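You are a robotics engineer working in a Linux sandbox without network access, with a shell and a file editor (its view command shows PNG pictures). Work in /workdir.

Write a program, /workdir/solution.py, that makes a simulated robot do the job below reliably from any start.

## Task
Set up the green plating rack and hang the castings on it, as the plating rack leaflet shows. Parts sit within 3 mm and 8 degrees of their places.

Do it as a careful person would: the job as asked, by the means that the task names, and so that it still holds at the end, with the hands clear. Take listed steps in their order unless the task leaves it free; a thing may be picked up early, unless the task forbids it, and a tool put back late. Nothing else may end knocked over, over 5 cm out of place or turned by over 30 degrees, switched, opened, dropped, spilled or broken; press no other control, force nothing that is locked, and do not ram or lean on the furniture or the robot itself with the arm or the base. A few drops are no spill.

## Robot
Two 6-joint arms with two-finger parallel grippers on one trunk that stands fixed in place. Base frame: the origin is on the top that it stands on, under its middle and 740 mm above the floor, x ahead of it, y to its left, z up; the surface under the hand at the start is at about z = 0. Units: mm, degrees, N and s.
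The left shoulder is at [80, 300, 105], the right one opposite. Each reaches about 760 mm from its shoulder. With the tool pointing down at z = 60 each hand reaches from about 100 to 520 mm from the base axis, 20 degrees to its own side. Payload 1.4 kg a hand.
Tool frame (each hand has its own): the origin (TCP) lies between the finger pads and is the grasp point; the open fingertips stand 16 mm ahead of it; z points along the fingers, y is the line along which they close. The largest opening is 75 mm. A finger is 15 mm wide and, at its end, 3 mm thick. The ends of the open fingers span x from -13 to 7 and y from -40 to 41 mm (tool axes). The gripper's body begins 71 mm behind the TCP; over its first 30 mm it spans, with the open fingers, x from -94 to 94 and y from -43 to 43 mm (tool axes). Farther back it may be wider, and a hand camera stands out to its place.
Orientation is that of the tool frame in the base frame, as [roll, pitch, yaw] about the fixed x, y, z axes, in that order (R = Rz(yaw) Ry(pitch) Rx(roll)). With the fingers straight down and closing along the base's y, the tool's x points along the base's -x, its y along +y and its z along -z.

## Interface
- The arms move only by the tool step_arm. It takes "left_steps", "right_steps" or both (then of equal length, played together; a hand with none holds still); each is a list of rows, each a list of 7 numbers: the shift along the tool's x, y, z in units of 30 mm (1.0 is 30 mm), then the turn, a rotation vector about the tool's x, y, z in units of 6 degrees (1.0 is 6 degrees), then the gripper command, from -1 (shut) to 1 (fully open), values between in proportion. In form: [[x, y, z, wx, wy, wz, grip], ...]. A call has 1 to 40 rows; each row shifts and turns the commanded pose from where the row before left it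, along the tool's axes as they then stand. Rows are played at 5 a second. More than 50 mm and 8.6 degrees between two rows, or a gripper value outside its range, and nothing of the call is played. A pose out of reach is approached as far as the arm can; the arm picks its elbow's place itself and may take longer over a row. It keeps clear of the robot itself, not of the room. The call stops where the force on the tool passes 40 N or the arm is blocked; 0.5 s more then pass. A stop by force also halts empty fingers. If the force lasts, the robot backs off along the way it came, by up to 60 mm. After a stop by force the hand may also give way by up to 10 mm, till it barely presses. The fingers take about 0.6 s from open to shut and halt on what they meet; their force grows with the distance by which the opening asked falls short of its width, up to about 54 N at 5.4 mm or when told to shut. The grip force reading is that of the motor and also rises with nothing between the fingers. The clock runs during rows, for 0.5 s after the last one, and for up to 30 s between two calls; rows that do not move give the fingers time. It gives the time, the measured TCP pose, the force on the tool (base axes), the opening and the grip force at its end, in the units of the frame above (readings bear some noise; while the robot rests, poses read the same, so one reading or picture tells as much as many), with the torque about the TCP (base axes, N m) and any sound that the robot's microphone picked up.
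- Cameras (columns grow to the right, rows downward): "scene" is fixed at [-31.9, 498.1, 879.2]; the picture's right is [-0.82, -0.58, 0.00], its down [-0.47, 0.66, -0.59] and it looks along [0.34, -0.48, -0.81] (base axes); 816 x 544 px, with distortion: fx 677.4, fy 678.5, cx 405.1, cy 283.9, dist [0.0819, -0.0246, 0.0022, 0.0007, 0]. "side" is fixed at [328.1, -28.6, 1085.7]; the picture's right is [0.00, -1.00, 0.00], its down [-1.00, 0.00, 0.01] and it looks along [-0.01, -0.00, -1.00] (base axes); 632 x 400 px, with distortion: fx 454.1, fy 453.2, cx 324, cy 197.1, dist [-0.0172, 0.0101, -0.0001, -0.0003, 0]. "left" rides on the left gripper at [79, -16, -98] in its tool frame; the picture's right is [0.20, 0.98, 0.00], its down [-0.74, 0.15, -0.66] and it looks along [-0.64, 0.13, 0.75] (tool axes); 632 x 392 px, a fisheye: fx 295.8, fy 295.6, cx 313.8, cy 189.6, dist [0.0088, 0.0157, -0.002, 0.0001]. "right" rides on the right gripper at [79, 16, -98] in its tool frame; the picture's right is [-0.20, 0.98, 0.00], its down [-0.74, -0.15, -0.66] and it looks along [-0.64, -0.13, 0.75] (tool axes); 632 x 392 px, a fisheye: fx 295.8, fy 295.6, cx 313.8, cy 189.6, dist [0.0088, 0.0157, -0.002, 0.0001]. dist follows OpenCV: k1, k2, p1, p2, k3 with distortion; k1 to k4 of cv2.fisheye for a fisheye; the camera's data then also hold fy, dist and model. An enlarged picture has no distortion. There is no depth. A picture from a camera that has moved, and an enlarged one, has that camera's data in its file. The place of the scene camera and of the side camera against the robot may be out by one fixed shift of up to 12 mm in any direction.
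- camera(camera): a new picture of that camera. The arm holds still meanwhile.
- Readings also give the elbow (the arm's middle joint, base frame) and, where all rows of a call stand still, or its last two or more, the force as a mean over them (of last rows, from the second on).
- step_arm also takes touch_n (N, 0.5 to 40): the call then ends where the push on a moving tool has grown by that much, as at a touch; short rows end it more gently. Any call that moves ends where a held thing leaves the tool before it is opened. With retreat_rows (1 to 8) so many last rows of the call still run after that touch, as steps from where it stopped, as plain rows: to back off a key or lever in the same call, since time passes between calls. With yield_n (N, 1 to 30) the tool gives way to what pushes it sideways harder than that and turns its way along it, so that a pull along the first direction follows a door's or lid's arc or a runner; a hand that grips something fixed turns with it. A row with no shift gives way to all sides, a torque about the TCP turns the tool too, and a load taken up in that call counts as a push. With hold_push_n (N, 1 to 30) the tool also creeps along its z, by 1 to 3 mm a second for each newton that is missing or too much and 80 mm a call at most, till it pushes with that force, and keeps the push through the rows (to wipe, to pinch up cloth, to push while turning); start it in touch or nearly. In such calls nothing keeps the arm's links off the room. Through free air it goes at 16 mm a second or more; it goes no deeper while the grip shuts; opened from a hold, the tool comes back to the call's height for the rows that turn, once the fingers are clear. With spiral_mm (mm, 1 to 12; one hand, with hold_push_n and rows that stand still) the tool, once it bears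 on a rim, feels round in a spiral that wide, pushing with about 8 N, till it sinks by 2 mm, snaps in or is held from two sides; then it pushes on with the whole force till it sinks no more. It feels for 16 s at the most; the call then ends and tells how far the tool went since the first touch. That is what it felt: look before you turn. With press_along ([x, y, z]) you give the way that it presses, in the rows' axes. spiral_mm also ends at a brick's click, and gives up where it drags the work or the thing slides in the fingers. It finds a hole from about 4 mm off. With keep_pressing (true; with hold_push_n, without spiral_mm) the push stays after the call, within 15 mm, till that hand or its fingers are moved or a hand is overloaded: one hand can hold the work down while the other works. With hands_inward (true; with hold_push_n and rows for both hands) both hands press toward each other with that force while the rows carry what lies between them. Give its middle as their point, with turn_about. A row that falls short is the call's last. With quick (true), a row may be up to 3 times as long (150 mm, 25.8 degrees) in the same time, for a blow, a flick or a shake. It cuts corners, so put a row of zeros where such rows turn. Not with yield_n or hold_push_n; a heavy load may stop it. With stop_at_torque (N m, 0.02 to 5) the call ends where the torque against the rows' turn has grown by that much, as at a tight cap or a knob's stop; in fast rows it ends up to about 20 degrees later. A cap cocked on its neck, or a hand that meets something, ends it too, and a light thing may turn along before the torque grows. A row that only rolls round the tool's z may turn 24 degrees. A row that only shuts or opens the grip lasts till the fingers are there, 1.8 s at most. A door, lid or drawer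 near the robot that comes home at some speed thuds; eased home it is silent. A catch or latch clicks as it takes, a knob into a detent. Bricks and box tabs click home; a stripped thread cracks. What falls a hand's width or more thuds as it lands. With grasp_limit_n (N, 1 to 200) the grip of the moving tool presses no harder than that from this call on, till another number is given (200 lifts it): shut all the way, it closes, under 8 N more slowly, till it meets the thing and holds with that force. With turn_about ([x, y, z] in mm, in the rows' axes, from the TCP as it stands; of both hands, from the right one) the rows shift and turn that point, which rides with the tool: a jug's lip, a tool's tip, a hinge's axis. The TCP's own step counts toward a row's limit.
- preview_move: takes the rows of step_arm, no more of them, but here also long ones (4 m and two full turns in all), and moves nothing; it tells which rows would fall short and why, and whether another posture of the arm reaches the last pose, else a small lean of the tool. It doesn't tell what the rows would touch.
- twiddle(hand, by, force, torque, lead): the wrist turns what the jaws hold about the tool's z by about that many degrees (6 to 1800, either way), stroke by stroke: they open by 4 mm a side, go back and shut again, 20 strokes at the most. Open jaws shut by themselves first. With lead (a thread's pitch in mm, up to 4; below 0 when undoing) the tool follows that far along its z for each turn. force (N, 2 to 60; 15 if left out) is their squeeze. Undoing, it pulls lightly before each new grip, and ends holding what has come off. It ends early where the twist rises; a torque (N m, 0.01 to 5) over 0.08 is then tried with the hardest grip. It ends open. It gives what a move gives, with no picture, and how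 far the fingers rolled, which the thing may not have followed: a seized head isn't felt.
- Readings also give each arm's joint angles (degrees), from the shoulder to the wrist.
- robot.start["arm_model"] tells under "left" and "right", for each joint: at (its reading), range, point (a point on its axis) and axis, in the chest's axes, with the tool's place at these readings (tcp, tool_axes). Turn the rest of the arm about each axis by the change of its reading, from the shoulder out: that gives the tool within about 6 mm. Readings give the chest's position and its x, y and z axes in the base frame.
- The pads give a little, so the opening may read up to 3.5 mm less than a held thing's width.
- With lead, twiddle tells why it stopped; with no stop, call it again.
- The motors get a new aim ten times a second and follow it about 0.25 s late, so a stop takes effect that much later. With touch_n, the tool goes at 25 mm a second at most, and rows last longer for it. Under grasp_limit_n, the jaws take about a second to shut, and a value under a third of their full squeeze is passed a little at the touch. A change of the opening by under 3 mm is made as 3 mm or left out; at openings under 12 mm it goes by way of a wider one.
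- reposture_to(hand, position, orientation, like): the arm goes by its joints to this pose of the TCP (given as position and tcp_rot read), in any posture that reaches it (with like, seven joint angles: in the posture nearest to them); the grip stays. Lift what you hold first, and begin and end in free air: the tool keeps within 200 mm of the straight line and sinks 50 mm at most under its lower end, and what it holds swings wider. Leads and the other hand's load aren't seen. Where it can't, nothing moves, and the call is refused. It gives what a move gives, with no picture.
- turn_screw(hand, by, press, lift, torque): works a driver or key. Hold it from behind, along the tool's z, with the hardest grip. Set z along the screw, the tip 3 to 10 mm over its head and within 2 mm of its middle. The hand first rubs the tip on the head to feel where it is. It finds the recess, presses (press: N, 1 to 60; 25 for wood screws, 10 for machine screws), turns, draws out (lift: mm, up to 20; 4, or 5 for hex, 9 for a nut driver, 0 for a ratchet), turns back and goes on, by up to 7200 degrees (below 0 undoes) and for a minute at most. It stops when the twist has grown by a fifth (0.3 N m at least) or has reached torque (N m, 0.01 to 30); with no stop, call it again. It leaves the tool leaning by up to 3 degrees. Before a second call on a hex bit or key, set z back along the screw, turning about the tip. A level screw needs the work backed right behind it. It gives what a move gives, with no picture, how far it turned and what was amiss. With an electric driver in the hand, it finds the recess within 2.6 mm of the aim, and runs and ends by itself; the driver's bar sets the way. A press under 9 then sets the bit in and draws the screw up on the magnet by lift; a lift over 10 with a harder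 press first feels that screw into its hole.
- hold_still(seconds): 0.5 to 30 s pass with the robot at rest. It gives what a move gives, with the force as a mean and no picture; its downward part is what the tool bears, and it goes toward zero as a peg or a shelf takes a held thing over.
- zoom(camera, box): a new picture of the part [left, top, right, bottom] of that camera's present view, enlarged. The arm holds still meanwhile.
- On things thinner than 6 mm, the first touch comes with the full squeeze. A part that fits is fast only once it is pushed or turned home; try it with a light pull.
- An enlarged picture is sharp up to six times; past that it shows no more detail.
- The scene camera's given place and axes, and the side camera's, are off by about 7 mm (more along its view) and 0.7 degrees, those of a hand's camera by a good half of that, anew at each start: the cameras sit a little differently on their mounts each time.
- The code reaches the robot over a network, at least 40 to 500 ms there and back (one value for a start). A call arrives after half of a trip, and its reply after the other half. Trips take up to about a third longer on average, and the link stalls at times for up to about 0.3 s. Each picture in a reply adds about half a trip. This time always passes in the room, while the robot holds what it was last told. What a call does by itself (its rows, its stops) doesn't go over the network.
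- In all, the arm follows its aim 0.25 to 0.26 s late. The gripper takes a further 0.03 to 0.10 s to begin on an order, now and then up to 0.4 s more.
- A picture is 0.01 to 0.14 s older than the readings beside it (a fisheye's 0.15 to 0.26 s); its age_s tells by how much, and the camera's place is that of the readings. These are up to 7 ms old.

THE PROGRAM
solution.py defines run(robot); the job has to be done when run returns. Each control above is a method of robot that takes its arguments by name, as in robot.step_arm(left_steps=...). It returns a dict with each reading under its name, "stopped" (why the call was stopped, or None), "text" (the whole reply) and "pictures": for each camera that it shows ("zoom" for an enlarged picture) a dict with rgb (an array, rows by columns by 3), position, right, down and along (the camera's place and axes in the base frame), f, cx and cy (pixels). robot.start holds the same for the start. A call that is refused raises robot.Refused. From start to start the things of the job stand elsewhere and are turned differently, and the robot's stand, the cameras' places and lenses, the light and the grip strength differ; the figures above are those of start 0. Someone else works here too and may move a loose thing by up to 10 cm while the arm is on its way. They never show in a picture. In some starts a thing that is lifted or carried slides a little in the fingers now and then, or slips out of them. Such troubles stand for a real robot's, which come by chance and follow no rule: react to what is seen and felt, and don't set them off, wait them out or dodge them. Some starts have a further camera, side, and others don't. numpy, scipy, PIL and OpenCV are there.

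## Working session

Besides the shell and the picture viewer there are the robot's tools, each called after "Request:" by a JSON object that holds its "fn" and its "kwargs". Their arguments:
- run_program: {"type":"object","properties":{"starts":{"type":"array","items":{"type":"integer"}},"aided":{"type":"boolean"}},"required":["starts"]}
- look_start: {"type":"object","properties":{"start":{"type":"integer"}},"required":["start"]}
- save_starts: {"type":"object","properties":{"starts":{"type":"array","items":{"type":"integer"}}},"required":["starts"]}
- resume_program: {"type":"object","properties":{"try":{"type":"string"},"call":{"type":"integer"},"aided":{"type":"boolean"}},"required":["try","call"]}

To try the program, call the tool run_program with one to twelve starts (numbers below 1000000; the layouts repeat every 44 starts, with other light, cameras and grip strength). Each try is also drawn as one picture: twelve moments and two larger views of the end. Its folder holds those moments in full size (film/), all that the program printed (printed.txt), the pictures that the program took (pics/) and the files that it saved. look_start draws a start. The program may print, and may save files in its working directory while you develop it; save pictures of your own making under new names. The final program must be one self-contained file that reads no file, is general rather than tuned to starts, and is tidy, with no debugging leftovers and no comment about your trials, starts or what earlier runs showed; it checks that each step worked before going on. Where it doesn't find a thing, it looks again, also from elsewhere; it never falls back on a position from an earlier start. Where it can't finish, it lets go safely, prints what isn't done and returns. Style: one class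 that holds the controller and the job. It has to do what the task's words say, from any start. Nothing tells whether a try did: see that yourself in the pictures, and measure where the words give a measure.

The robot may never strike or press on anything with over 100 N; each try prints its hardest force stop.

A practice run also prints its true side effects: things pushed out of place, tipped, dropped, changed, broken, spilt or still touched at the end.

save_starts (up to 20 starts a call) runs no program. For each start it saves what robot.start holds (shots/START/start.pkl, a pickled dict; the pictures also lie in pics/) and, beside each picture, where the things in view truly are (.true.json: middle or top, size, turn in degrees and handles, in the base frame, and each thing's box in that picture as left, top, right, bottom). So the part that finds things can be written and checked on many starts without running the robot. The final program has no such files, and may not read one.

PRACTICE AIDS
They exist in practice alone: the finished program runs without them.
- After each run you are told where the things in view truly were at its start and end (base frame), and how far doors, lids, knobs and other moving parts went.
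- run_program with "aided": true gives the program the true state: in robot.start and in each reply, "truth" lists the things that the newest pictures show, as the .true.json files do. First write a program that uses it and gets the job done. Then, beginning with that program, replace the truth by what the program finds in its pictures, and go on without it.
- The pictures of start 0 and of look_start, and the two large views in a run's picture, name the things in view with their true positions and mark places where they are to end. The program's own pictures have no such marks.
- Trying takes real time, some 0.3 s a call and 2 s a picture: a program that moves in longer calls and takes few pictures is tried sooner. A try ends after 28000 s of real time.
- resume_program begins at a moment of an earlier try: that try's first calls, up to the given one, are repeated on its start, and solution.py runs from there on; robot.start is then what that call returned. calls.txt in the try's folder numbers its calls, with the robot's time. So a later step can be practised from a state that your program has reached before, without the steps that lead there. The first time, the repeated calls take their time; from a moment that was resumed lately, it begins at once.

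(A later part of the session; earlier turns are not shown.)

View /workdir/m.png

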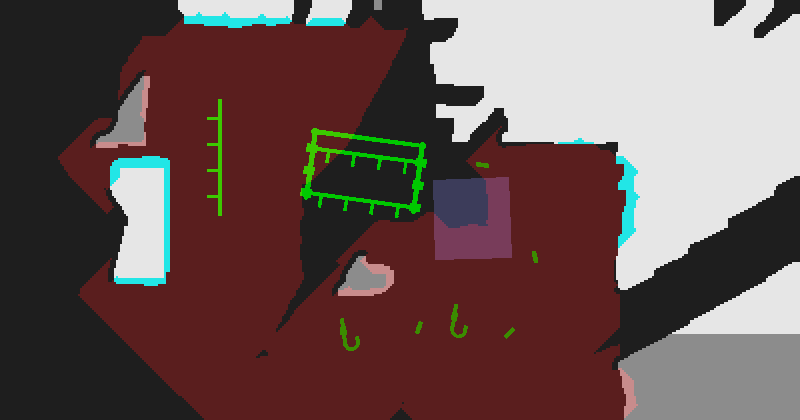

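```bash
cd /workdir && cat > e1.py <<'E'
from ed import *
span('''        for lower in self.seats:  # a bar''','''        for thing in self.loose(kind):''','')
rep("self.best_reach(arm, kind, pose, grasp, bool(thing.seat), thing))]","self.best_reach(arm, kind, pose, grasp, False, thing))]")
rep('''def grasps(kind):''','''def released_at(kind, pose, way):
    """Where to let go of a part so that it comes to lie at `pose`.  A bar that is held by its faces topples on to its back."""
    if kind != 'bar' or way.width > 10 or abs(pose[2, 0]) < .9:
        return pose
    side = np.sign(way.pose[2, 2])
    return pose @ frame(3, 0, 9 * side, ry=55 * side) @ frame(-3, 0, -9 * side)


def grasps(kind):''')
rep('''        return [grasp(frame(0, -end * along, 1.5, rz=-90 * end), tilt, 1, 12, 6, 1 + abs(along) / 20)
                for along, tilt in ways for end in (1, -1)]
''','''        return [grasp(frame(ry=over) @ frame(0, -end * along, 1.5, rz=-90 * end), tilt, 1, 12, 6, 1 + abs(along) / 20)
                for over in (0, 180) for along, tilt in ([(-4, 0), (-4, 25), (-56, 10), (48, 0)] if over else ways) for end in (1, -1)]
''')
rep('''        now = 1 if thing.kind == 'hook' else int(np.argmax([rest[2, :3] @ thing.pose[2, :3] for rest in rests]))
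''','''        rests = rests[:1] if thing.kind in RADIUS and abs(thing.pose[2, 0]) < .7 else rests[:2]
''')
rep('''            for number, yaw in itertools.product({0, now}, range(0, 360, 30)):
                pose = frame(*spot, rz=yaw) @ rests[number]
''','''            for rest, yaw in itertools.product(rests, range(0, 360, 30)):
                pose = frame(*spot, rz=yaw) @ rest
''')
rep('''                first, down = next(((pick, reach) for pick in firsts if (
                    reach := self.best_reach(pick.arm, kind, pose, righted(pick.grasp), False, thing))), (None, None))
''','''                first, down = next(((pick, reach) for pick in firsts
                                    if (reach := self.best_release(pick.arm, thing, pose, righted(pick.grasp)))), (None, None))
''')
rep('''    def free_places(self, thing):''','''    def best_release(self, arm, thing, pose, grasp):
        """How a part held so is set down at a pose on the table."""
        reach = self.best_reach(arm, thing.kind, released_at(thing.kind, pose, grasp), grasp, False, thing)
        return reach and Bag(**vars(reach), pose=pose)

    def free_places(self, thing):''')
rep("reaches = (self.best_reach(arm, thing.kind, pose, grasp, False, thing) for pose in places)","reaches = (self.best_release(arm, thing, pose, grasp) for pose in places)")
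rep("thing.pose = frame(*(thing.pose - target @ hold)[:2, 3]) @ target @ hold","thing.pose = frame(*(thing.pose - target @ hold)[:2, 3]) @ reach.pose")
E
python3 e1.py; python3 chk.py; python3 a36.py 7m 3 | cut -c1-200 | tail -12; python3 a36.py 23 3 | cut -c1-200 | tail -12; cat src/p2.py | sed -n 1,215p
```

```text
undefined set() unused set()
{'setback'} unused {'_'}
0 1 ('left', array([397., 334.,   9.]), 0, False, 5) [] 0
1 1 ('left', array([363., 403.,   9.]), 20, False, 15) [] 0
2 1 ('left', array([362., 245.,   9.]), 1, True, 28) ['T b'] 1
2 2 ('left', array([305., 240.,   3.]), 25, False, 14) ['via b'] 0
[]



0 1 ('right', array([363.,  18.,   9.]), 0, False, 5) [] 0
1 1 ('right', array([367., -33.,   9.]), 6, False, 8) [] 0
2 1 ('right', array([407., -94.,   9.]), 0, True, 37) ['T b'] 2
2 2 ('left', array([350., -40.,   3.]), 33, False, 21) ['via b', 'T b'] 1
[]




# ---------------------------------------------------------------- fitting shapes to pictures
# A view is a picture without distortion: rgb, f, centre, the camera's pose, and a mask of what the robot hides.

EDGE_STRENGTH = {'green': .03, 'copper': .035, 'gold': .035, 'silver': .014, 'pale': .02, 'dark': .03}
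# Pixels by which blur and glare may make a whole outline fatter or thinner.  On a finger's wedge that would hide a shift.
BLEED = {**dict.fromkeys(EDGE_STRENGTH, 1.), 'dark': .02}
GOOD_SCORE = {'green': .5, 'copper': .42, 'gold': .45, 'silver': .42}


def pixels(view, local):
    return local[..., :2] / np.maximum(local[..., 2:], 1) * view.f + view.centre


def project(view, points):
    return pixels(view, apply(inv(view.pose), points))


def ground(view, pixel, height):
    """Where the ray through a pixel is at that height."""
    ray = view.pose[:3, :3] @ np.r_[pixel - view.centre, view.f]
    return view.pose[:3, 3] + ray * (height - view.pose[2, 3]) / min(ray[2], -1e-3)


def sample(image, at, outside=0):
    return cv2.remap(image, at.astype(np.float32), None, cv2.INTER_LINEAR, borderValue=outside)


def clipped(hull, level):
    """The part of a hull in which `level`, given at its corners, is positive."""
    keep = level > 0
    if keep.all() or not keep.any():
        return hull[keep]
    shares = level[keep] / (level[keep] - level[~keep, None])
    return np.unique(np.vstack([hull[keep], *(hull[keep] + (hull[~keep, None] - hull[keep]) * shares[..., None])]), axis=0)


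def paint(view, hulls, pose=np.eye(4), mask=None, before=None):
    """Marks the pixels that these hulls cover, optionally only with what is nearer than the point `before`."""
    mask = np.zeros(view.rgb.shape[:2], np.uint8) if mask is None else mask
    limit = np.array([0, 0, 1e5]) if before is None else apply(inv(view.pose), before)
    for hull in apply(inv(view.pose) @ pose, hulls):
        hull = clipped(hull, hull[:, 2] - 15)
        hull = clipped(hull, (limit - hull) @ limit)
        if len(hull):
            cv2.fillConvexPoly(mask, cv2.convexHull((8 * pixels(view, hull)).round().astype(np.int32)), 1, cv2.LINE_8, 3)
    return mask


def grown(mask, by):
    return cv2.dilate(mask, np.ones((2 * int(by) + 1,) * 2, np.uint8))


def tint(view, colour):
    """A picture that is the brighter the more a pixel has of this colour."""
    if colour not in view.cache:
        red, green, blue = cv2.split(cv2.GaussianBlur(view.rgb.astype(np.float32), (0, 0), .9))
        if colour == 'green':
            value = (green - np.maximum(red, blue)) / (green + 30)
        elif colour in ('copper', 'gold'):
            value = (red - blue) / (red + blue + 25)
        elif colour == 'silver':
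            value = np.log(red + green + blue + 90) + 2 * (blue - red) / (red + blue + 100)
        else:
            value = np.log(red + green + blue + 90) * (-1 if colour == 'dark' else 1)
        view.cache[colour] = value
    return view.cache[colour]


def colour_response(view, colour, at, normals):
    """How well the picture shows, at each pixel in `at`, an edge of that colour with that row's normal (1: just)."""
    if ('slope', colour) not in view.cache:
        value = tint(view, colour) / (-8 * EDGE_STRENGTH[colour])
        view.cache['slope', colour] = np.dstack([cv2.Sobel(value, -1, 1, 0), cv2.Sobel(value, -1, 0, 1)])
    slope = sample(view.cache['slope', colour], at)
    nx, ny = normals.astype(np.float32).T[:, :, None]
    across, along = slope[..., 0] * nx + slope[..., 1] * ny, slope[..., 1] * nx - slope[..., 0] * ny
    return (abs(across) if colour == 'silver' else across) - .8 * abs(along)


def edge_response(view, shape, points, at, normals):
    """The same for the edges at these points of a shape."""
    response, bare = colour_response(view, shape.colour, at, normals), points[:, 0] < shape.coloured_from
    if bare.any():
        response[bare] = colour_response(view, 'silver', at[bare], normals[bare])
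    return response


def outline(view, shape, pose, hidden):
    """The visible points of a shape's outline: in its own frame, as pixels, with their outward normals."""
    to_camera = inv(view.pose) @ pose
    edges = np.vstack([shape.edges, shape.edges])
    rays = unit(edges[:, :3] - inv(to_camera)[:3, 3])
    normals = unit(np.cross(edges[:, 3:6], rays)) * np.repeat([[1], [-1]], len(shape.edges), 0)
    keep = np.ones(len(edges), bool)
    for limit in (edges[:, 6:9], edges[:, 9:12]):
        glancing = shape.sheen * (edges[:, 12] > .4) * ((rays * limit).sum(1) > 0)
        keep &= (normals * limit).sum(1) >= glancing
    points = (edges[:, :3] + normals * edges[:, 12:])[keep]
    normals = unit(normals[keep] @ to_camera[:2, :3].T)
    local = apply(to_camera, points)
    at = pixels(view, local)
    keep = np.nonzero((local[:, 2] > 20) & (at > 5).all(1) & (at < np.subtract(hidden.shape[::-1], 6)).all(1))[0]
    covered = paint(view, shape.hulls, pose, hidden.copy())
    for step in (1.7, 3.5):
        probe = (at[keep] + step * normals[keep]).round().astype(int)
        keep = keep[covered[probe[:, 1], probe[:, 0]] == 0]
    return points[keep], at[keep], normals[keep]


def outline_length(view, shape, pose):
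    """How many points a shape's outline would have if nothing hid it and the picture had no border."""
    roomy = Bag(f=view.f, pose=view.pose, centre=view.centre + 800 - project(view, pose[:3, 3]))
    return max(1, len(outline(roomy, shape, pose, np.zeros((1600, 1600), np.uint8))[0]))


def sensitivity(view, pose, points, normals):
    """How far each point's pixel moves along its normal for a small motion of the shape."""
    to_camera = inv(view.pose) @ pose
    local = apply(to_camera, points)
    rows = np.c_[normals, -(normals * local[:, :2]).sum(1) / local[:, 2]] * view.f / local[:, 2:] @ to_camera[:3, :3]
    return np.c_[rows, np.radians(np.cross(points, rows))]


def slide(view, shape, pose, cov, hidden):
    """Moves a pose, within what its covariance allows, by the shift in the picture that suits its outline best."""
    points, at, normals = outline(view, shape, pose, hidden)
    if len(points) < 12:
        return 0., pose
    moves = sensitivity(view, pose, np.tile(points.mean(0), (2, 1)), np.eye(2))
    blur = moves @ cov @ moves.T + np.eye(2)
    reach = np.minimum(np.ceil(1.5 * np.sqrt(np.diag(blur))), 45)
    shifts = 2 * np.mgrid[-reach[0]:reach[0] + 1, -reach[1]:reach[1] + 1].transpose(1, 2, 0)
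    some = slice(None, None, 1 + len(at) // 160)
    motions = cov @ moves.T @ inv(blur) @ shifts.reshape(-1, 2).T
    moved = np.dstack([sensitivity(view, pose, points[some], np.tile(axis, (len(at[some]), 1))).astype(np.float32)
                       @ motions.astype(np.float32) for axis in np.eye(2)])
    response = edge_response(view, shape, points[some], at[some, None].astype(np.float32) + moved, normals[some])
    score = cv2.GaussianBlur(np.clip(response, 0, 1.5).mean(0).reshape(shifts.shape[:2]), (0, 0), .8)
    score = score * np.exp(-.03 * (shifts @ inv(blur) * shifts).sum(-1))
    return score.max(), pose @ frame(*motions[:, score.argmax()])


def nearest_edges(view, shape, points, at, normals, reach):
    """For each outline pixel, how far along its normal the likeliest edge lies, and whether there is one."""
    steps = np.arange(-reach - 1., reach + 2)
    response = edge_response(view, shape, points, at[:, None] + steps[:, None] * normals[:, None], normals)
    before, here, after = response[:, :-2], response[:, 1:-1], response[:, 2:]
    merit = ((here >= before) & (here > after) & (here > 1)) * np.sqrt(abs(here)) * np.exp(-(steps[1:-1] / reach) ** 2)
    best = np.arange(len(at)), merit.argmax(1)
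    bend = np.minimum(before[best] - 2 * here[best] + after[best], -1e-6)
    return steps[1:-1][best[1]] + np.clip((before[best] - after[best]) / (2 * bend), -.5, .5), merit[best] > 0


def fit(view, shape, guess, cov, hidden, reaches=(12, 9, 7, 5, 4, 3), start=None):
    """Fits a shape's pose to a view.  The score is the share of its visible outline that lies on an edge."""
    pose = slide(view, shape, guess, cov, hidden)[1] if start is None else start
    prior = information = inv(cov)
    for reach in reaches:
        points, at, normals = outline(view, shape, pose, hidden)
        count = len(points)
        if count < 12:
            return Bag(pose=guess, cov=cov, score=0., count=count)
        offsets, found = nearest_edges(view, shape, points, at, normals, reach)
        points, normals, targets = points[found], normals[found], (at + offsets[:, None] * normals)[found]
        for _ in range(3):
            misses = ((targets - project(view, apply(pose, points))) * normals).sum(1)
            weights = (3 / reach) ** 2 / (1 + (4 * misses / reach) ** 2) / 2
            rows = sensitivity(view, pose, points, normals)
            rows -= weights @ rows / (weights.sum() + BLEED[shape.colour] ** -2)
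            information = rows.T @ (rows * weights[:, None]) + prior
            pull = rows.T @ (weights * misses) - prior @ twist(inv(guess) @ pose)
            pose = pose @ frame(*np.linalg.solve(information, pull))
    return Bag(pose=pose, cov=inv(information), score=(abs(misses) < 1.5).sum() / count, count=count)


def best_fit(view, shape, guesses, sigmas, hidden):
    """The best fit from several guesses, each uncertain by `sigmas` in upright axes."""
    starts = []
    for guess in guesses:
        cov = spread(sigmas, inv(guess) @ frame(*guess[:3, 3]))
        starts.append((*slide(view, shape, guess, cov, hidden), guess, cov))
    starts.sort(key=lambda start: -start[0])
    fits = [fit(view, shape, guess, cov, hidden, start=pose) for _, pose, guess, cov in starts[:4]]
    return max(fits, key=lambda found: found.score * found.count / (found.count + 30))


def likeliest(fits, colour, margin=.12):
    """The first of these fits unless it lacks that margin and a later one is clearly better; None if none is good."""
    best = Bag(score=-1.)
    for found in fits:
        if found.score > best.score + .12 or found.score > GOOD_SCORE[colour] > best.score:
            best = found
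        if best.score > GOOD_SCORE[colour] + margin:
            break
    return best if best.score > GOOD_SCORE[colour] else None


def support(view, shape, pose, hidden):
    """How strongly the picture shows a shape's outline just where it is."""
    points, at, normals = outline(view, shape, pose, hidden)
    if len(at) < 8:
        return 0.
    near = at[:, None] + np.arange(-1.5, 1.6)[:, None] * normals[:, None]
    return np.clip(edge_response(view, shape, points, near, normals).max(1), 0, 2).mean()


def stands_out(view, shape, pose, hidden):
    """Whether a shape has more of its colour than what is around it.  A silver outline alone also fits a hole."""
    body = paint(view, shape.hulls, pose)
    inside, around = (tint(view, shape.colour)[mask > hidden] for mask in (body, grown(body, 7) - grown(body, 2)))
    return min(len(inside), len(around)) > 10 and np.percentile(inside, 70) - np.percentile(around, 70) > .05


def changes(view, before):
```

```bash
cd /workdir && sed -n 215,320p src/p2.py; ls runs | tr '\n' ' '; df -h /workdir | tail -1
```

```text
def changes(view, before):
    """The pixels that differ from an earlier view by more than a shadow; the views' `marks` are the same four points."""
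    new, warp = tint(view, 'pale'), cv2.getPerspectiveTransform(before.marks, view.marks)
    old = cv2.warpPerspective(tint(before, 'pale'), warp, new.shape[::-1], borderMode=cv2.BORDER_REPLICATE)
    shift = cv2.phaseCorrelate(*(image - cv2.blur(image, (9, 9)) for image in (old, new)))[0]
    change = new - ndimage.shift(old, np.clip(shift[::-1], -2, 2), order=1, mode='nearest')
    return (change > .08) | (change < -.3)


def filled(view, shape, pose, hidden, pixel_mask):
    """How much more of a mask lies within a shape's outline than around it."""
    body = paint(view, shape.hulls, pose)
    inside, around = (pixel_mask[mask > hidden] for mask in (body, grown(body, 7) - grown(body, 2)))
    return (inside.sum() + 30) / (len(inside) + 60) - around.sum() / (len(around) + 60)


def bar_ends_show(view, pose, hidden):
    """Whether the green goes as far as a bar's ends and no farther.  Its outline also fits one prong along."""
    for middle in (-142, -89, 89, 142):
        at = project(view, apply(pose, np.linspace([0, middle - 14, 6], [0, middle + 14, 6], 12)))[None]
        green = sample(tint(view, 'green'), at)[sample(hidden, at, 1) == 0]
        if len(green) > 5 and (np.median(green) > .1) != (abs(middle) < 100):
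            return False
    return True


def rack_guesses(view, unseen=0.):
    """Level poses at which the rack's frame covers the most green; what the robot hides counts as `unseen`."""
    blur = 4 * view.f / max(250, norm(view.pose[:3, 3] - [350, 0, 100]))
    green = cv2.resize((tint(view, 'green') > .12).astype(np.uint8), None, fx=.5, fy=.5)
    green = cv2.morphologyEx(green, cv2.MORPH_TOPHAT, np.ones((2 * int(2.5 * blur) + 1,) * 2, np.uint8))
    nearness = np.exp(-np.square(cv2.distanceTransform(1 - green, cv2.DIST_L2, 3) / blur))
    nearness = np.pad(np.maximum(nearness, unseen * cv2.resize(view.hidden, green.shape[::-1])), 1)
    places = np.mgrid[150:600:9., -500:500:9., 0:1].reshape(3, -1).T
    to_camera, guesses = inv(view.pose), []
    for yaw in range(0, 360, 6):
        points = apply(to_camera @ frame(rz=yaw), SHAPES['frame'].balls[::7, :3])
        at = pixels(view, points + (places @ to_camera[:3, :3].T)[:, None]) / 2 + 1.5
        at = np.clip(at, 0, np.subtract(nearness.shape[::-1], 1)).astype(int)
        score = nearness[at[..., 1], at[..., 0]].mean(1)
        guesses.append((score.max(), frame(*places[score.argmax()], rz=yaw)))
    return [pose for _, pose in sorted(guesses, key=lambda guess: -guess[0])[:4]]


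def tray_guesses(view, hidden, allowed):
    """Level poses on these cells of the map at which the tray covers a light square, if possible with gold on it."""
    at = project(view, MAP_CELLS + [0, 0, 12])
    seen = sample(hidden, at, 1) == 0
    if not (seen & allowed).any():
        return []
    light = sample(tint(view, 'pale'), at)
    light = np.clip(light - np.percentile(light[seen & (norm(MAP_CELLS, axis=-1) < 700)], 35), 0, .3)
    cells = np.mgrid[-33:34, -33:34, 0:1][..., 0].transpose(1, 2, 0) * MAP_CELL

    def mean(image, area, unseen=0.):
        total, weight = cv2.filter2D(np.float32(np.dstack([image * seen, seen])), -1, area / area.sum()).transpose(2, 0, 1)
        return (total + .15 * unseen) / (weight + .15)

    scores = []
    for yaw in range(0, 90, 5):
        x, y, _ = apply(frame(rz=-yaw), cells).transpose(2, 0, 1)
        steps = [mean(light, (abs(out - 64) < 12) & (abs(along) < 76)) - mean(light, (abs(out - 92) < 12) & (abs(along) < 76), .05)
                 for out, along in ((x, y), (-x, y), (y, x), (-y, x))]
        scores.append(np.sum(steps, 0) + np.min(steps, 0))
    gold = mean(sample(tint(view, 'gold'), at) > .2, norm(cells, axis=-1) < 66)
    best = (np.max(scores, 0) + np.minimum(10 * gold, .2)) * allowed
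    peaks = np.argwhere((best == ndimage.maximum_filter(best, 25)) & (best > .2))
    return [frame(*MAP_CELLS[cell], rz=5 * np.argmax(scores, 0)[cell])
            for cell in sorted(map(tuple, peaks), key=lambda cell: -best[cell])[:3]]


def table_and_clutter(view):
    """The pixels that show the bare table, something light or coloured on it, and plain surfaces of another colour."""
    smooth = cv2.GaussianBlur(np.dstack([tint(view, 'pale'), 4 * tint(view, 'copper'), tint(view, 'green')]), (0, 0), 1.)
    slope = np.sqrt((cv2.Sobel(smooth, -1, 1, 0) ** 2 + cv2.Sobel(smooth, -1, 0, 1) ** 2).sum(-1)) / 8
    near = (paint(view, [CORNERS * [180, 380, 0] + [270, 0, 0]]) > 0) & (view.hidden == 0)
    calm = (slope < max(.011, 1.8 * np.median(slope[near]))) & (view.hidden == 0)
    off = smooth - np.median(smooth[near & calm], 0)
    light, colour = off[..., 0], norm(off[..., 1:], axis=-1)
    labels, count = ndimage.label(ndimage.binary_opening(calm & (colour < .13) & (abs(light) < .42), np.ones((5, 5))))
    typical = np.bincount(labels[(light > -.15) & (colour < .06)], minlength=count + 1)
    table = (typical > 80) & (typical > .25 * np.bincount(labels.ravel()))
    bare = ndimage.binary_dilation(table[labels] & (labels > 0), iterations=2)
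    return bare, ~bare & ((light > -.1) | (colour > .1) & (light > -.35)), calm & (colour > .1)


def blobs(view, mask, height):
    """The patches of a mask as they would lie at that height: middle, heading, length, width and mean colour."""
    count, labels, stats, _ = cv2.connectedComponentsWithStats(
        cv2.morphologyEx(mask.astype(np.uint8), cv2.MORPH_CLOSE, np.ones((3, 3), np.uint8)))
    for label in range(1, count):
        if stats[label, cv2.CC_STAT_AREA] < 20:
            continue
        rows, columns = np.nonzero(labels == label)
        rays = np.c_[np.c_[columns, rows] - view.centre, np.full(len(rows), view.f)] @ view.pose[:3, :3].T
        if (unit(rays)[:, 2] > -.3).any():
            continue
        spots = view.pose[:2, 3] + rays[:, :2] * (height - view.pose[2, 3]) / rays[:, 2:]
        middle, sides, angle = cv2.minAreaRect(spots.astype(np.float32))
        yield Bag(middle=np.r_[middle, height], heading=angle + 90 * (sides[1] > sides[0]), length=max(sides),
                  width=min(sides), rgb=view.rgb[rows, columns].mean(0))

002_start0 003_start0 004_start0 005_start0 006_start0 007_start44 008_start44 009_start44 010_start44 013_start0 014_start0 015_start0 016_start0 017_start0 018_start0 018_start2 019_start0 019_start2 019_start3 019_start4 020_start0 021_start0 021_start2 021_start3 021_start4 021_start5 021_start7 022_start0 022_start2 022_start3 022_start4 022_start5 022_start7 023_start0 023_start2 024_start3 024_start4 024_start5 024_start7 025_start3 025_start4 025_start5 025_start7 026_start1 026_start3 026_start5 026_start6 026_start8 026_start9 027_start3 028_start10 028_start11 028_start12 028_start13 028_start14 028_start8 029_start10 029_start13 029_start15 029_start16 029_start17 029_start18 029_start19 029_start20 030_start21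 030_start22 030_start24 030_start25 030_start26 030_start28 030_start29 030_start30 030_start31 031_start25 031_start3 031_start4 031_start5 033_start25 033_start3 033_start4 033_start5 034_start27 035_start23 036_start23 037_start23 /dev/vda        252G   13G   69G  16% /
```

```bash
cd /workdir && cat > e1.py <<'E'
from ed import *
span('''        pixel, guesses = project(view, blob.middle), []''','''    def tray_places''','''        pixel = project(view, blob.middle)

        def on_patch(pose):
            middle = pose[:3, :3] @ shape.edges[:, :3].mean(0) + [0, 0, pose[2, 3]]
            return frame(*(ground(view, pixel, middle[2]) - middle)) @ pose

        if kind == 'hook':
            poses = [frame(z=top, rz=yaw) @ rest for rest in resting(kind) for yaw in range(0, 360, 15)]
        elif kind in RADIUS:
            upright, flat = resting(kind)
            poses = [frame(z=min(top, 5), rz=yaw) @ upright for yaw in range(0, 180, 15)] + [frame(z=top) @ flat]
        else:  # a bar's body looks much the same however it lies, so its prongs have to tell
            spare, fits = max(0, 231 - blob.length) / 2, []
            for (number, rest), turn in itertools.product(enumerate(resting(kind)), (90, -90)):
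                poses = [frame(z=top, rz=blob.heading + turn) @ frame(y=shift) @ rest for shift in {0, -spare, spare}]
                found = best_fit(view, shape, list(map(on_patch, poses)), [4, 4, 1, 1.5, 1.5, 3], hidden)
                fits.append((found.score + support(view, SHAPES['prongs'], found.pose, hidden) / 2 - number / 12, found))
            return max(fits, key=lambda pair: pair[0])[1]
        return best_fit(view, shape, list(map(on_patch, poses)), [4, 4, 1, 1.5, 1.5, 9], hidden)

''')
E
python3 e1.py; python3 chk.py; cat > a37.py <<'E'
# bar identification on stored views
from v import *
for r in sys.argv[1:]:
    D=load(r);seen=set()
    for n,f in enumerate(D['fits']):
        if f['who']!='identify' or f['kind']!='bar' or f['score']<.5 or f['v'] in seen: continue
        seen.add(f['v']);f,v,h,sh=fitview(D,n);mid=f['pose'][:3,3];px=project(v,mid);hd=np.degrees(np.arctan2(f['pose'][1,1],f['pose'][0,1]));out=[]
        for (k,rest),turn in itertools.product(enumerate(resting('bar')),(-90,90)):
            P=frame(rz=hd+turn)@rest;m=P[:3,:3]@sh.edges[:,:3].mean(0)+[0,0,P[2,3]];P=frame(*(ground(v,px,m[2])-m))@P
            g=best_fit(v,sh,[P],[4,4,1,1.5,1.5,3],h);s=support(v,SHAPES['prongs'],g.pose,h);out.append((g.score,s,g.score+s/2-k/12))
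        o=np.array(out);b=o[:,2].argmax();print(r,n,v.name[:2],'best',b,'margin %.2f'%(o[b,2]-np.sort(o[:,2])[-2]),'|',' '.join('%.0f/%.0f'%(100*a,100*s) for a,s,_ in out))
E
python3 a37.py 33.3 33.5 33.25 30.21 30.22 30.24 30.26 30.28 30.29 30.30 30.31 | sort -k7 -n | head -16
```

```text
undefined set() unused set()
{'setback'} unused {'_'}
30.22 209 ri best 1 margin 0.02 | 81/44 81/47 1/12 1/25 2/32 0/25
30.21 84 si best 0 margin 0.08 | 67/189 61/16 14/0 17/49 47/15 82/176
30.21 41 si best 0 margin 0.21 | 72/191 68/27 0/0 0/35 47/35 74/177
30.29 45 si best 1 margin 0.22 | 99/6 100/188 1/9 1/0 95/188 47/6
30.29 43 si best 0 margin 0.25 | 76/191 72/7 0/0 0/26 46/8 68/188
30.21 40 si best 0 margin 0.31 | 86/181 84/15 2/0 0/48 47/15 80/165
30.22 172 ri best 1 margin 0.34 | 87/52 85/124 2/59 2/22 4/60 1/28
30.22 151 sc best 1 margin 0.35 | 70/7 69/113 1/195 0/22 49/36 0/8
30.22 121 sc best 1 margin 0.38 | 76/9 79/101 1/198 0/39 6/52 24/8
30.22 234 sc best 1 margin 0.38 | 93/9 98/190 1/13 0/0 77/190 47/8
30.26 46 si best 1 margin 0.44 | 95/9 99/182 2/11 1/0 87/151 16/13
30.22 186 sc best 1 margin 0.47 | 76/9 76/104 1/0 0/36 0/41 0/14
30.30 41 si best 0 margin 0.62 | 84/191 81/17 1/0 1/21 46/17 70/127
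30.28 33 sc best 1 margin 0.64 | 94/18 99/177 47/26 48/167 50/103 49/34
30.21 87 si best 1 margin 0.65 | 97/26 98/178 0/54 0/0 72/133 18/36
33.3 36 sc best 0 margin 0.66 | 100/156 100/24 3/83 0/0 89/19 0/68
```

```bash
cd /workdir && cat > t2.py <<'E'
NOSIDE=False;MAXBAD=4;ATTEMPTS=10
def main(j):
    for a in j.arms: j.raise_arm(a)
    j.get_ready();j.complete(j.seats[:1])
    GRASPS['bar']=GRASPS['bar'][22:]
    sd=j.set_down
    def f(*a): sd(*a);j.in_doubt=True
    j.set_down=f
    try: j.complete(j.seats[:3])
    finally: del j.set_down
E
./mk.sh t2.py
```

```text
2346 solution.py
```

Request:
{"fn": "run_program", "kwargs": {"starts": [23,7], "aided": true}}

```text
start 23: the program ran to its end; ended at 1224 s after 580 calls; force stops 0; side effects: rack bar is still touched; picture: runs/038_start23/film.png
truly, at the start (base frame, mm): plating rack frame middle [381.0, -273.0, 108.0], turned -91.0 degrees; pronged bar middle [406.0, -105.0, 9.0], turned -6.0 degrees; pronged bar middle [367.0, -44.0, 9.0], turned -1.0 degrees; pronged bar middle [363.0, 7.0, 9.0], turned 1.0 degrees; cast ring middle [224.0, -527.0, 12.0], turned -130.0 degrees; cast ring middle [113.0, -431.0, 12.0], turned -35.0 degrees; cast ring middle [444.0, -576.0, 12.0], turned 123.0 degrees; cast ring middle [137.0, -508.0, 12.0], turned -118.0 degrees; cast medium hoop middle [290.0, -497.0, 20.0], turned -90.0 degrees; cast medium hoop middle [330.0, -497.0, 20.0], turned -90.0 degrees; cast medium hoop middle [370.0, -497.0, 20.0], turned -90.0 degrees; cast medium hoop middle [410.0, -497.0, 20.0], turned -90.0 degrees; cast large hoop middle [290.0, -441.0, 23.0], turned -90.0 degrees; cast large hoop middle [330.0, -441.0, 23.0], turned -90.0 degrees; cast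 large hoop middle [370.0, -441.0, 23.0], turned -90.0 degrees; cast large hoop middle [410.0, -441.0, 23.0], turned -90.0 degrees
truly, at the end (base frame, mm): plating rack frame middle [381.0, -273.0, 108.0], turned -91.0 degrees; pronged bar middle [355.0, -274.0, 121.0], turned -91.0 degrees; pronged bar middle [404.0, -278.0, 191.0], turned -86.0 degrees; pronged bar middle [310.0, -272.0, 71.0], turned -91.0 degrees; cast ring middle [224.0, -527.0, 12.0], turned -130.0 degrees; cast ring middle [444.0, -576.0, 12.0], turned 123.0 degrees; cast medium hoop middle [290.0, -497.0, 20.0], turned -90.0 degrees; cast medium hoop middle [330.0, -497.0, 20.0], turned -90.0 degrees; cast medium hoop middle [370.0, -497.0, 20.0], turned -90.0 degrees; cast medium hoop middle [410.0, -497.0, 20.0], turned -90.0 degrees; cast large hoop middle [290.0, -441.0, 23.0], turned -90.0 degrees; cast large hoop middle [330.0, -441.0, 23.0], turned -90.0 degrees; cast large hoop middle [370.0, -441.0, 23.0], turned -90.0 degrees; cast large hoop middle [410.0, -441.0, 23.0], turned -90.0 degrees; copper hook middle [159.0, 46.0, 6.0], turned 14.0 degrees; copper hook middle [182.0, -414.0, 6.0], turned -59.0 degrees
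                                              ^^^^^^^^^^^^^^^^^^^^^^^^
KeyError: 'enough'

b0.6/1 b0.8/0 b- r- r- r- r- m- m- m- m- l- l- l- l- h- h-

start 7: the program ran to its end; ended at 1142 s after 577 calls; force stops 0; side effects: none; picture: runs/038_start7/film.png
truly, at the start (base frame, mm): plating rack frame middle [388.0, 83.0, 108.0], turned -93.0 degrees; pronged bar middle [363.0, 256.0, 9.0], turned 177.0 degrees; pronged bar middle [397.0, 323.0, 9.0], turned -1.0 degrees; pronged bar middle [363.0, 392.0, 9.0], turned -2.0 degrees; cast ring middle [134.0, -219.0, 12.0], turned -46.0 degrees; cast ring middle [286.0, -270.0, 12.0], turned 13.0 degrees; cast ring middle [145.0, -38.0, 12.0], turned 160.0 degrees; cast ring middle [470.0, -165.0, 12.0], turned -96.0 degrees; cast medium hoop middle [303.0, -151.0, 20.0], turned -88.0 degrees; cast medium hoop middle [343.0, -149.0, 20.0], turned -88.0 degrees; cast medium hoop middle [383.0, -148.0, 20.0], turned -88.0 degrees; cast medium hoop middle [423.0, -146.0, 20.0], turned -88.0 degrees; cast large hoop middle [301.0, -95.0, 23.0], turned -88.0 degrees; cast large hoop middle [341.0, -93.0, 23.0], turned -88.0 degrees; cast large hoop middle [381.0, -92.0, 23.0], turned -88.0 degrees; cast large hoop middle [421.0, -90.0, 23.0], turned -88.0 degrees
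truly, at the end (base frame, mm): plating rack frame middle [346.0, 90.0, 108.0], turned -92.0 degrees; pronged bar middle [365.0, 90.0, 171.0], turned -93.0 degrees; pronged bar middle [275.0, 93.0, 71.0], turned -92.0 degrees; pronged bar middle [320.0, 92.0, 121.0], turned -92.0 degrees; cast ring middle [134.0, -219.0, 12.0], turned -46.0 degrees; cast ring middle [286.0, -270.0, 12.0], turned 13.0 degrees; cast ring middle [145.0, -38.0, 12.0], turned 160.0 degrees; cast ring middle [470.0, -165.0, 12.0], turned -96.0 degrees; cast medium hoop middle [303.0, -151.0, 20.0], turned -88.0 degrees; cast medium hoop middle [343.0, -149.0, 20.0], turned -88.0 degrees; cast medium hoop middle [383.0, -148.0, 20.0], turned -88.0 degrees; cast medium hoop middle [423.0, -146.0, 20.0], turned -88.0 degrees; cast large hoop middle [301.0, -95.0, 23.0], turned -88.0 degrees; cast large hoop middle [341.0, -93.0, 23.0], turned -88.0 degrees; cast large hoop middle [381.0, -92.0, 23.0], turned -88.0 degrees; cast large hoop middle [421.0, -90.0, 23.0], turned -88.0 degrees
b0.6/1 b1.0/1 b1.1/1 r- r- r- r- m- m- m- m- l- l- l- l- h- h-
```

```bash
cd /workdir && for s in 23 7; do ./lg.sh 38.$s | grep -E "PRINT|\] -> |seat_part|BLOCKED|TOUCH|MISS|MOVED|text" | grep -v "!! [a-z]" | cut -c1-135 | head -44; echo; done; python3 a37.py 38.23 38.7 | grep -v "best [01]"
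```

```text
[67] -> right [364 -36 9.] grasp [0 59 14 126 126 -2.] via False 13.7
[71] PRINT the bar is not where it was 
[107] -> right [361 16 10.] grasp [0 59 14 126 126 -2.] via False 13.9
[113] settle 0 [.6 -.6 -.5 -.2 .1 .] -> [.6 -.6 -.5 -.2 .1 .] F [.7, -.3, 1.6]
[116] seat_part right bar
[123] settle 1 [1.1 -.6 2.1 .1 -.3 .] -> [.6 .1 -.3 -.1 .1 .2] F [-1.4, -1.5, -1.2]
[124] settle 0 [.2 2.1 -.2 -.1 .1 .3] -> [.2 2.1 -.2 -.1 .1 .3] F [1.7, .5, 1.2]
[132] MISS bar [-.1 .6 -.1] [.6 .9] yaw -0 TRUE [-.1 -.2 -.1 0 .]
[169] -> left [404 -98 9.] grasp [0 23 13 98 98 -45.] via (array([215., -80., 3.]), -30) 57.6
[178] settle 1 [3.2 .6 1.2 -.1 .2 .2] -> [.4 .9 .2 -.8 -.9 .3] F [-.8, .8, .1]
[184] settle 0 [1.4 -.6 -.2 0 -.2 .2] -> [1.4 -.6 -.2 0 -.2 .2] F [.4, .3, 1.2]
[186] TOUCH 1.1 [-1.9 .1 0 .1 -.5 .4] F [-1.8, 1.1, 2.9]
[223] PRINT no bar can be taken 
[254] -> right [218 -79 3.] grasp [-14 -55 0 -69 69 -69.] via (array([170., -40., 3.]), -60) 27.8
[265] settle 4 [2.1 .8 -.9 -.1 .3 -.] -> [1.7 .5 -1 -.5 .9 .] F [-2.8, -2.9, 1.8]
[270] settle 0 [1.1 .8 .3 .1 0 -.3] -> [1.1 .8 .3 .1 0 -.3] F [-.6, 1.2, .9]
[272] TOUCH 1.2 [-.1 0 -1.2 0 0 .] F [-1.0, -1.5, 4.9]
[311] -> left [171 -42 3.] grasp [-14 -3 0 -69 69 -69.] via False 25.3
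[319] settle 0 [-.5 .3 -.4 .2 -.2 -.3] -> [-.5 .3 -.4 .2 -.2 -.3] F [-.2, -.1, 2.0]
[322] seat_part left bar
[334] settle 3 [-1.5 -1 -.5 0 0 -.2] -> [-.5 .5 -.5 .1 0 .3] F [-.8, -.5, -1.2]
[336] settle 1 [-1 -.1 1.3 -.9 -.3 -.2] -> [.7 .9 .1 .2 0 .] F [.3, 2.2, -1.2]
[344] MISS bar [.1 -.5 .6] [.8 .5] yaw 0 TRUE [-.1 -1.5 -.1 0 .]
[344] -> left [419 -32 9.] grasp [0 62 13 120 120 -15.] via (array([350., -40., 3.]), 60) 46.5
[350] settle 0 [.1 -.4 .1 .1 -.3 -.] -> [.1 -.4 .1 .1 -.3 -.] F [-.2, -.5, 1.0]
[355] settle 0 [0 -.4 .6 -.1 -.3 -.] -> [0 -.4 .6 -.1 -.3 -.] F [-1.0, .0, 1.0]
[358] TOUCH -1.0 [1 -1.1 1.8 .9 0 .1] F [1.4, 1.9, 4.9]
[393] -> left [349 -39 3.] grasp [-14 55 0 69 69 69.] via False 27.6
[399] settle 0 [-.9 .3 -.1 -.1 .1 -.2] -> [-.9 .3 -.1 -.1 .1 -.2] F [.6, 1.1, 1.3]
[402] seat_part left bar
[411] settle 0 [-.4 -.3 1 0 -.1 -.2] -> [-.4 -.3 1 0 -.1 -.2] F [-3.4, 9.7, -1.6]
[412] settle 0 [.6 1.2 0 .1 .1 .2] -> [.6 1.2 0 .1 .1 .2] F [.0, .4, -.3]
[416] PRINT the bar has shifted in the left hand 
[417] settle 0 [-.1 .2 -.1 .8 .2 -.1] -> [-.1 .2 -.1 .8 .2 -.1] F [.2, .2, -3.9]
[421] settle 0 [-.8 -.8 2.4 -.1 -.3 -.5] -> [-.8 -.8 2.4 -.1 -.3 -.5] F [.9, -3.5, -.3]
[423] TOUCH .5 [1 1.4 -.6 -.1 .1 -.2] F [-.2, 1.0, 1.7]
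[458] -> left [259 -119 3.] grasp [-14 55 0 69 69 69.] via False 23.7
[467] settle 3 [-.6 .5 -1.6 0 -.1 -.2] -> [-1.5 .5 -1.7 -.4 -.8 -.1] F [3.9, -6.1, .9]
[470] seat_part left bar
[481] settle 2 [-.6 -.8 -3 -.8 -.1 .] -> [-.4 .1 .1 0 -.5 .1] F [1.4, -6.2, -.7]
[485] settle 3 [-.9 -1.1 2.1 -.6 -.1 -.2] -> [.1 -.6 -.3 .4 .4 -.] F [1.4, -4.9, -.3]
[487] BLOCKED [-1.6 -1.8 11.5 -2.4 -.5 -1.] TRUE [-1.1 1.3 10.9 0 2.] F [.1, 1.8, 1.8]
[488] settle 0 [-.8 0 -2 1.3 .4 -.1] -> [-.8 0 -2 1.3 .4 -.1] F [.0, .4, -3.6]
[495] settle 0 [-.1 -.2 -.4 .4 .2 -.2] -> [-.1 -.2 -.4 .4 .2 -.2] F [-3.8, 9.9, -2.3]

[21] !! RACK MOVED [346.0, 90.0, 108.0] -92.0 0
[72] -> left [401 336 9.] grasp [0 62 13 120 120 -15.] via False 4.6
[82] settle 3 [1.4 -.2 .8 0 .1 .] -> [.7 .4 -.1 0 .1 .4] F [2.5, .9, .5]
[85] seat_part left bar
[93] settle 0 [.4 -.4 -.7 0 .1 -.2] -> [.4 -.4 -.7 0 .1 -.2] F [-3.4, 1.2, -3.6]
[94] settle 0 [-.7 -.3 -.5 0 .1 -.1] -> [-.7 -.3 -.5 0 .1 -.1] F [1.8, -2.4, 1.6]
[102] MISS bar [-.5 .5 .4] [.8 .9] yaw 0 TRUE [-.2 .5 -.1 0 .]
[106] -> left [368 405 9.] grasp [0 -31 14 127 127 .] via (array([350., 360., 3.]), 90) 36.6
[112] settle 0 [.3 -.1 1.1 .1 .3 .1] -> [.3 -.1 1.1 .1 .3 .1] F [.9, -.5, 2.2]
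[117] settle 0 [-.3 -.6 .1 0 -.1 .] -> [-.3 -.6 .1 0 -.1 .] F [.0, .6, .1]
[120] TOUCH -.8 [.6 -.8 1.5 .2 .1 -.] F [.4, 1.8, 6.2]
[156] -> left [349 359 3.] grasp [-14 3 0 69 69 69.] via False 18.4
[162] settle 0 [-.2 0 -.3 0 -.2 -.] -> [-.2 0 -.3 0 -.2 -.] F [.2, .5, 1.8]
[165] seat_part left bar
[173] settle 0 [-.3 .7 .4 .1 -.2 -.] -> [-.3 .7 .4 .1 -.2 -.] F [-1.8, 1.8, -1.4]
[174] settle 0 [-.6 .3 .3 -.2 -.1 -.1] -> [-.6 .3 .3 -.2 -.1 -.1] F [-.8, -.7, .9]
[182] MISS bar [-.2 1 .3] [1.1 1.] yaw 0 TRUE [-.2 1.1 -.1 0 .]
[182] -> left [366 246 9.] grasp [0 58 13 122 -122 11.] via (array([440., 360., 3.]), -120) 42.7
[189] settle 0 [-1.1 -.4 -.5 .1 -.1 .1] -> [-1.1 -.4 -.5 .1 -.1 .1] F [.8, 1.3, 1.9]
[194] settle 0 [-.1 .3 .6 .1 -.2 .1] -> [-.1 .3 .6 .1 -.2 .1] F [.8, .2, 1.1]
[196] TOUCH 1.0 [2.8 .2 -.7 0 .3 .5] F [1.4, -1.8, 3.5]
[227] -> left [437 362 3.] grasp [-14 -55 0 -69 69 -69.] via False 15.3
[230] PRINT the bar is not where it was 
[288] -> left [437 362 3.] grasp [-13 -52 0 -63 78 -78.] via (array([395., 360., 3.]), -90) 19.9
[294] settle 0 [-.2 -.5 .3 .1 -.3 -.2] -> [-.2 -.5 .3 .1 -.3 -.2] F [.1, -.5, 1.0]
[299] settle 0 [.3 -.2 .3 .1 -.1 .1] -> [.3 -.2 .3 .1 -.1 .1] F [-.4, .0, .6]
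[301] TOUCH .5 [-.2 0 -.6 .1 0 -.1] F [-.6, -.3, 2.6]
[338] -> left [396 361 3.] grasp [-14 55 0 69 69 69.] via False 14.5
[344] settle 0 [.1 1 -.5 0 0 -.2] -> [.1 1 -.5 0 0 -.2] F [.1, .1, .8]
[347] seat_part left bar
[355] settle 0 [-.2 .1 -.7 0 .2 -.1] -> [-.2 .1 -.7 0 .2 -.1] F [-.5, 2.4, 1.6]
[358] settle 2 [0 -.3 2.6 .1 -.3 -.1] -> [.4 .1 2.8 0 -.3 .] F [.0, -.4, .1]
[363] settle 0 [-.3 .1 -1.7 .3 .3 -.1] -> [-.3 .1 -1.7 .3 .3 -.1] F [.1, -.5, -4.0]
[370] settle 0 [.1 .7 -.7 .1 .1 -.1] -> [.1 .7 -.7 .1 .1 -.1] F [-1.5, 3.4, -.4]
[374] settle 3 [.4 .5 5 -.5 -.5 .1] -> [-.3 .5 4.1 -.3 -.1 -.] F [1.3, -.8, -1.1]
[374] BLOCKED [-.2 .5 3.8 -.3 -.1 -.] TRUE [-1.9 -6.4 18.9 0 177.] F [1.3, -.8, -1.1]
[375] settle 0 [-.3 .4 -1.3 .3 .2 -.] -> [-.3 .4 -1.3 .3 .2 -.] F [-.3, 1.5, -4.3]
[382] settle 0 [-.4 0 -.7 .2 .2 -.2] -> [-.4 0 -.7 .2 .2 -.2] F [-2.1, 3.7, .0]
[384] settle 1 [.9 .8 -.2 .1 0 .2] -> [.8 .7 .5 0 0 .2] F [1.0, 1.0, .1]
[392] MISS bar [.1 4.5 -.5] [4.6 .7] yaw -0 TRUE [-.1 .7 -.1 0 180.]
[401] settle 0 [-.1 0 -.2 -.1 -.1 -.] -> [-.1 0 -.2 -.1 -.1 -.] F [-2.3, -3.3, .5]
[403] settle 0 [.1 .7 -1.5 -.1 .1 -.] -> [.1 .7 -1.5 -.1 .1 -.] F [-.1, -.4, -3.8]
[405] seat_part right bar
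[412] settle 0 [0 .5 .7 .2 .1 .2] -> [0 .5 .7 .2 .1 .2] F [-1.1, -4.0, -.2]

38.23 206 sc best 3 margin 0.55 | 0/8 0/9 95/24 100/124 0/9 1/24
38.23 247 sc best 3 margin 0.74 | 2/19 0/8 96/22 100/161 1/11 5/27
38.23 299 sc best 3 margin 0.59 | 3/21 3/7 97/23 100/136 1/8 50/17
38.23 362 sc best 3 margin 0.26 | 1/9 1/19 89/151 99/184 54/14 0/12
38.23 419 sc best 2 margin 0.61 | 0/40 3/11 100/162 95/52 1/9 89/14
38.23 502 sc best 3 margin 0.11 | 0/11 0/18 95/150 100/162 91/15 0/9
38.7 115 sc best 3 margin 0.68 | 1/9 1/24 94/0 100/124 5/29 0/9
38.7 176 sc best 2 margin 0.02 | 3/23 3/12 98/190 92/200 48/9 56/17
38.7 221 sc best 2 margin 0.02 | 3/23 3/12 98/190 91/200 48/7 55/18
38.7 300 sc best 2 margin 0.31 | 8/27 0/16 100/62 100/0 2/10 3/17
38.7 434 sc best 3 margin 0.67 | 3/14 3/75 95/62 100/186 3/14 0/14
38.7 489 sc best 3 margin 0.67 | 8/14 7/76 95/62 100/186 2/16 0/13
```

```bash
cd /workdir && ./w.sh 38.23 402 417 125 | grep -vE "travel|settle"; ./w.sh 38.7 347 375 125 | grep -E "held|seen|refit|BLOCK"; ./w.sh 38.7 228 230 125 
```

```text
[402] fit#378 held cbar .93 n56 [.24 .3 .08 .09 .01 .18]
[402] seat_part left bar
[407] fit#379 rack green .96 n284 [1.02 1.61 -1.46 .07 .3 .58]
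[407] fit#380 held cbar 1.00 n72 [1.17 -.13 -.25 -.05 -.01 .5]
[409] fit#381 rack green .96 n420 [.71 1.56 .22 -.2 -.35 .21]
[410] fit#382 rack green .96 n249 [-1.5 -.51 -.5 .05 .27 .18]
[410] fit#383 held cbar 1.00 n63 [.12 0 -.01 0 0 .04]
[410] fit#384 refit cbar .98 n218 [-1.78 .46 .88 -.3 -.88 -.5]
[410] seen True [-.5 -4.7 29.5] TRUE [-1 -4.7 28.9 0 3.]
[415] fit#385 rack green .98 n470 [.11 .31 .05 -.12 -.14 .12]
[416] fit#386 rack green .92 n272 [-.74 0 -.86 .14 .3 .19]
[416] fit#387 held cbar .00 n8 [0 0 0 0 0 .]
[416] fit#388 held cbar .00 n10 [0 0 0 0 0 .]
[416] fit#389 held cbar .00 n5 [0 0 0 0 0 .]
[416] fit#390 held cbar .00 n9 [0 0 0 0 0 .]
[416] fit#391 held cbar .17 n35 [-5.4 -1.39 -.15 -.58 .03 -8.37]
[416] fit#392 held cbar .35 n23 [.27 -.51 .16 .13 .01 .61]
[416] fit#393 held cbar .12 n90 [-3.6 .08 .17 -.06 .07 -3.06]
[416] fit#394 held cbar .00 n25 [.33 -.47 .16 .14 .02 .59]
[416] fit#395 held cbar .04 n132 [.2 .91 .16 -.15 -.02 2.73]
[416] fit#396 held cbar .00 n36 [.25 -.22 .13 .12 .01 .54]
[416] fit#397 held cbar .07 n104 [3.15 -.19 .16 -.14 0 2.77]
[416] !! seat_part the bar has shifted in the left hand
[416] PRINT the bar has shifted in the left hand 
[416] recover
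[347] fit#340 held cbar .85 n60 [1.38 -.48 -.12 0 -.01 1.76]
[351] fit#342 held cbar .90 n82 [2.8 -.67 -.29 .03 -.01 2.23]
[354] fit#345 held cbar .92 n76 [.98 0 -.13 .01 .01 .28]
[354] fit#346 refit cbar .57 n260 [-1.2 2.16 .75 -.76 -.01 -.74]
[354] seen True [-.4 -2.2 30.4] TRUE [-.9 -4.4 29.9 0 177.]
[362] fit#349 held cbar .93 n72 [1.61 -.14 .01 .11 -.05 2.12]
[362] fit#350 refit cbar .57 n267 [-1.81 -.12 -.18 .14 .03 -1.96]
[362] seen True [.1 .7 9.3] TRUE [0 -1.3 8.9 0 178.]
[366] fit#352 held cbar .77 n78 [3.17 -1.53 -.34 .04 0 1.99]
[369] fit#355 held cbar .87 n78 [1.81 -.12 -.24 .03 .01 .56]
[369] fit#356 refit cbar .59 n276 [-4.42 1.87 .08 -.03 .01 -2.69]
[369] seen True [-2.7 -3 28.6] TRUE [-3.9 -4.5 28.9 -2 177.]
[374] BLOCKED [-.2 .5 3.8 -.3 -.1 -.] TRUE [-1.9 -6.4 18.9 0 177.] F [1.3, -.8, -1.1]
[228] travel left
[230] fit#206 part cbar .08 n172 [438.9 361.4 2.5 -167.8]
[230] fit#207 part cbar .50 n176 [437.7 360.3 -2.7 56.]
[230] is [433.0, 361.0, 14.0, 150.0, 90]
[230] !! pick the bar is not where it was
[230] PRINT the bar is not where it was 
[230] recover
```

```bash
cd /workdir && python3 v.py s400 r38.23 378 383 384 387 r38.7 340 345 346 206
```

```text
(no output)
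```

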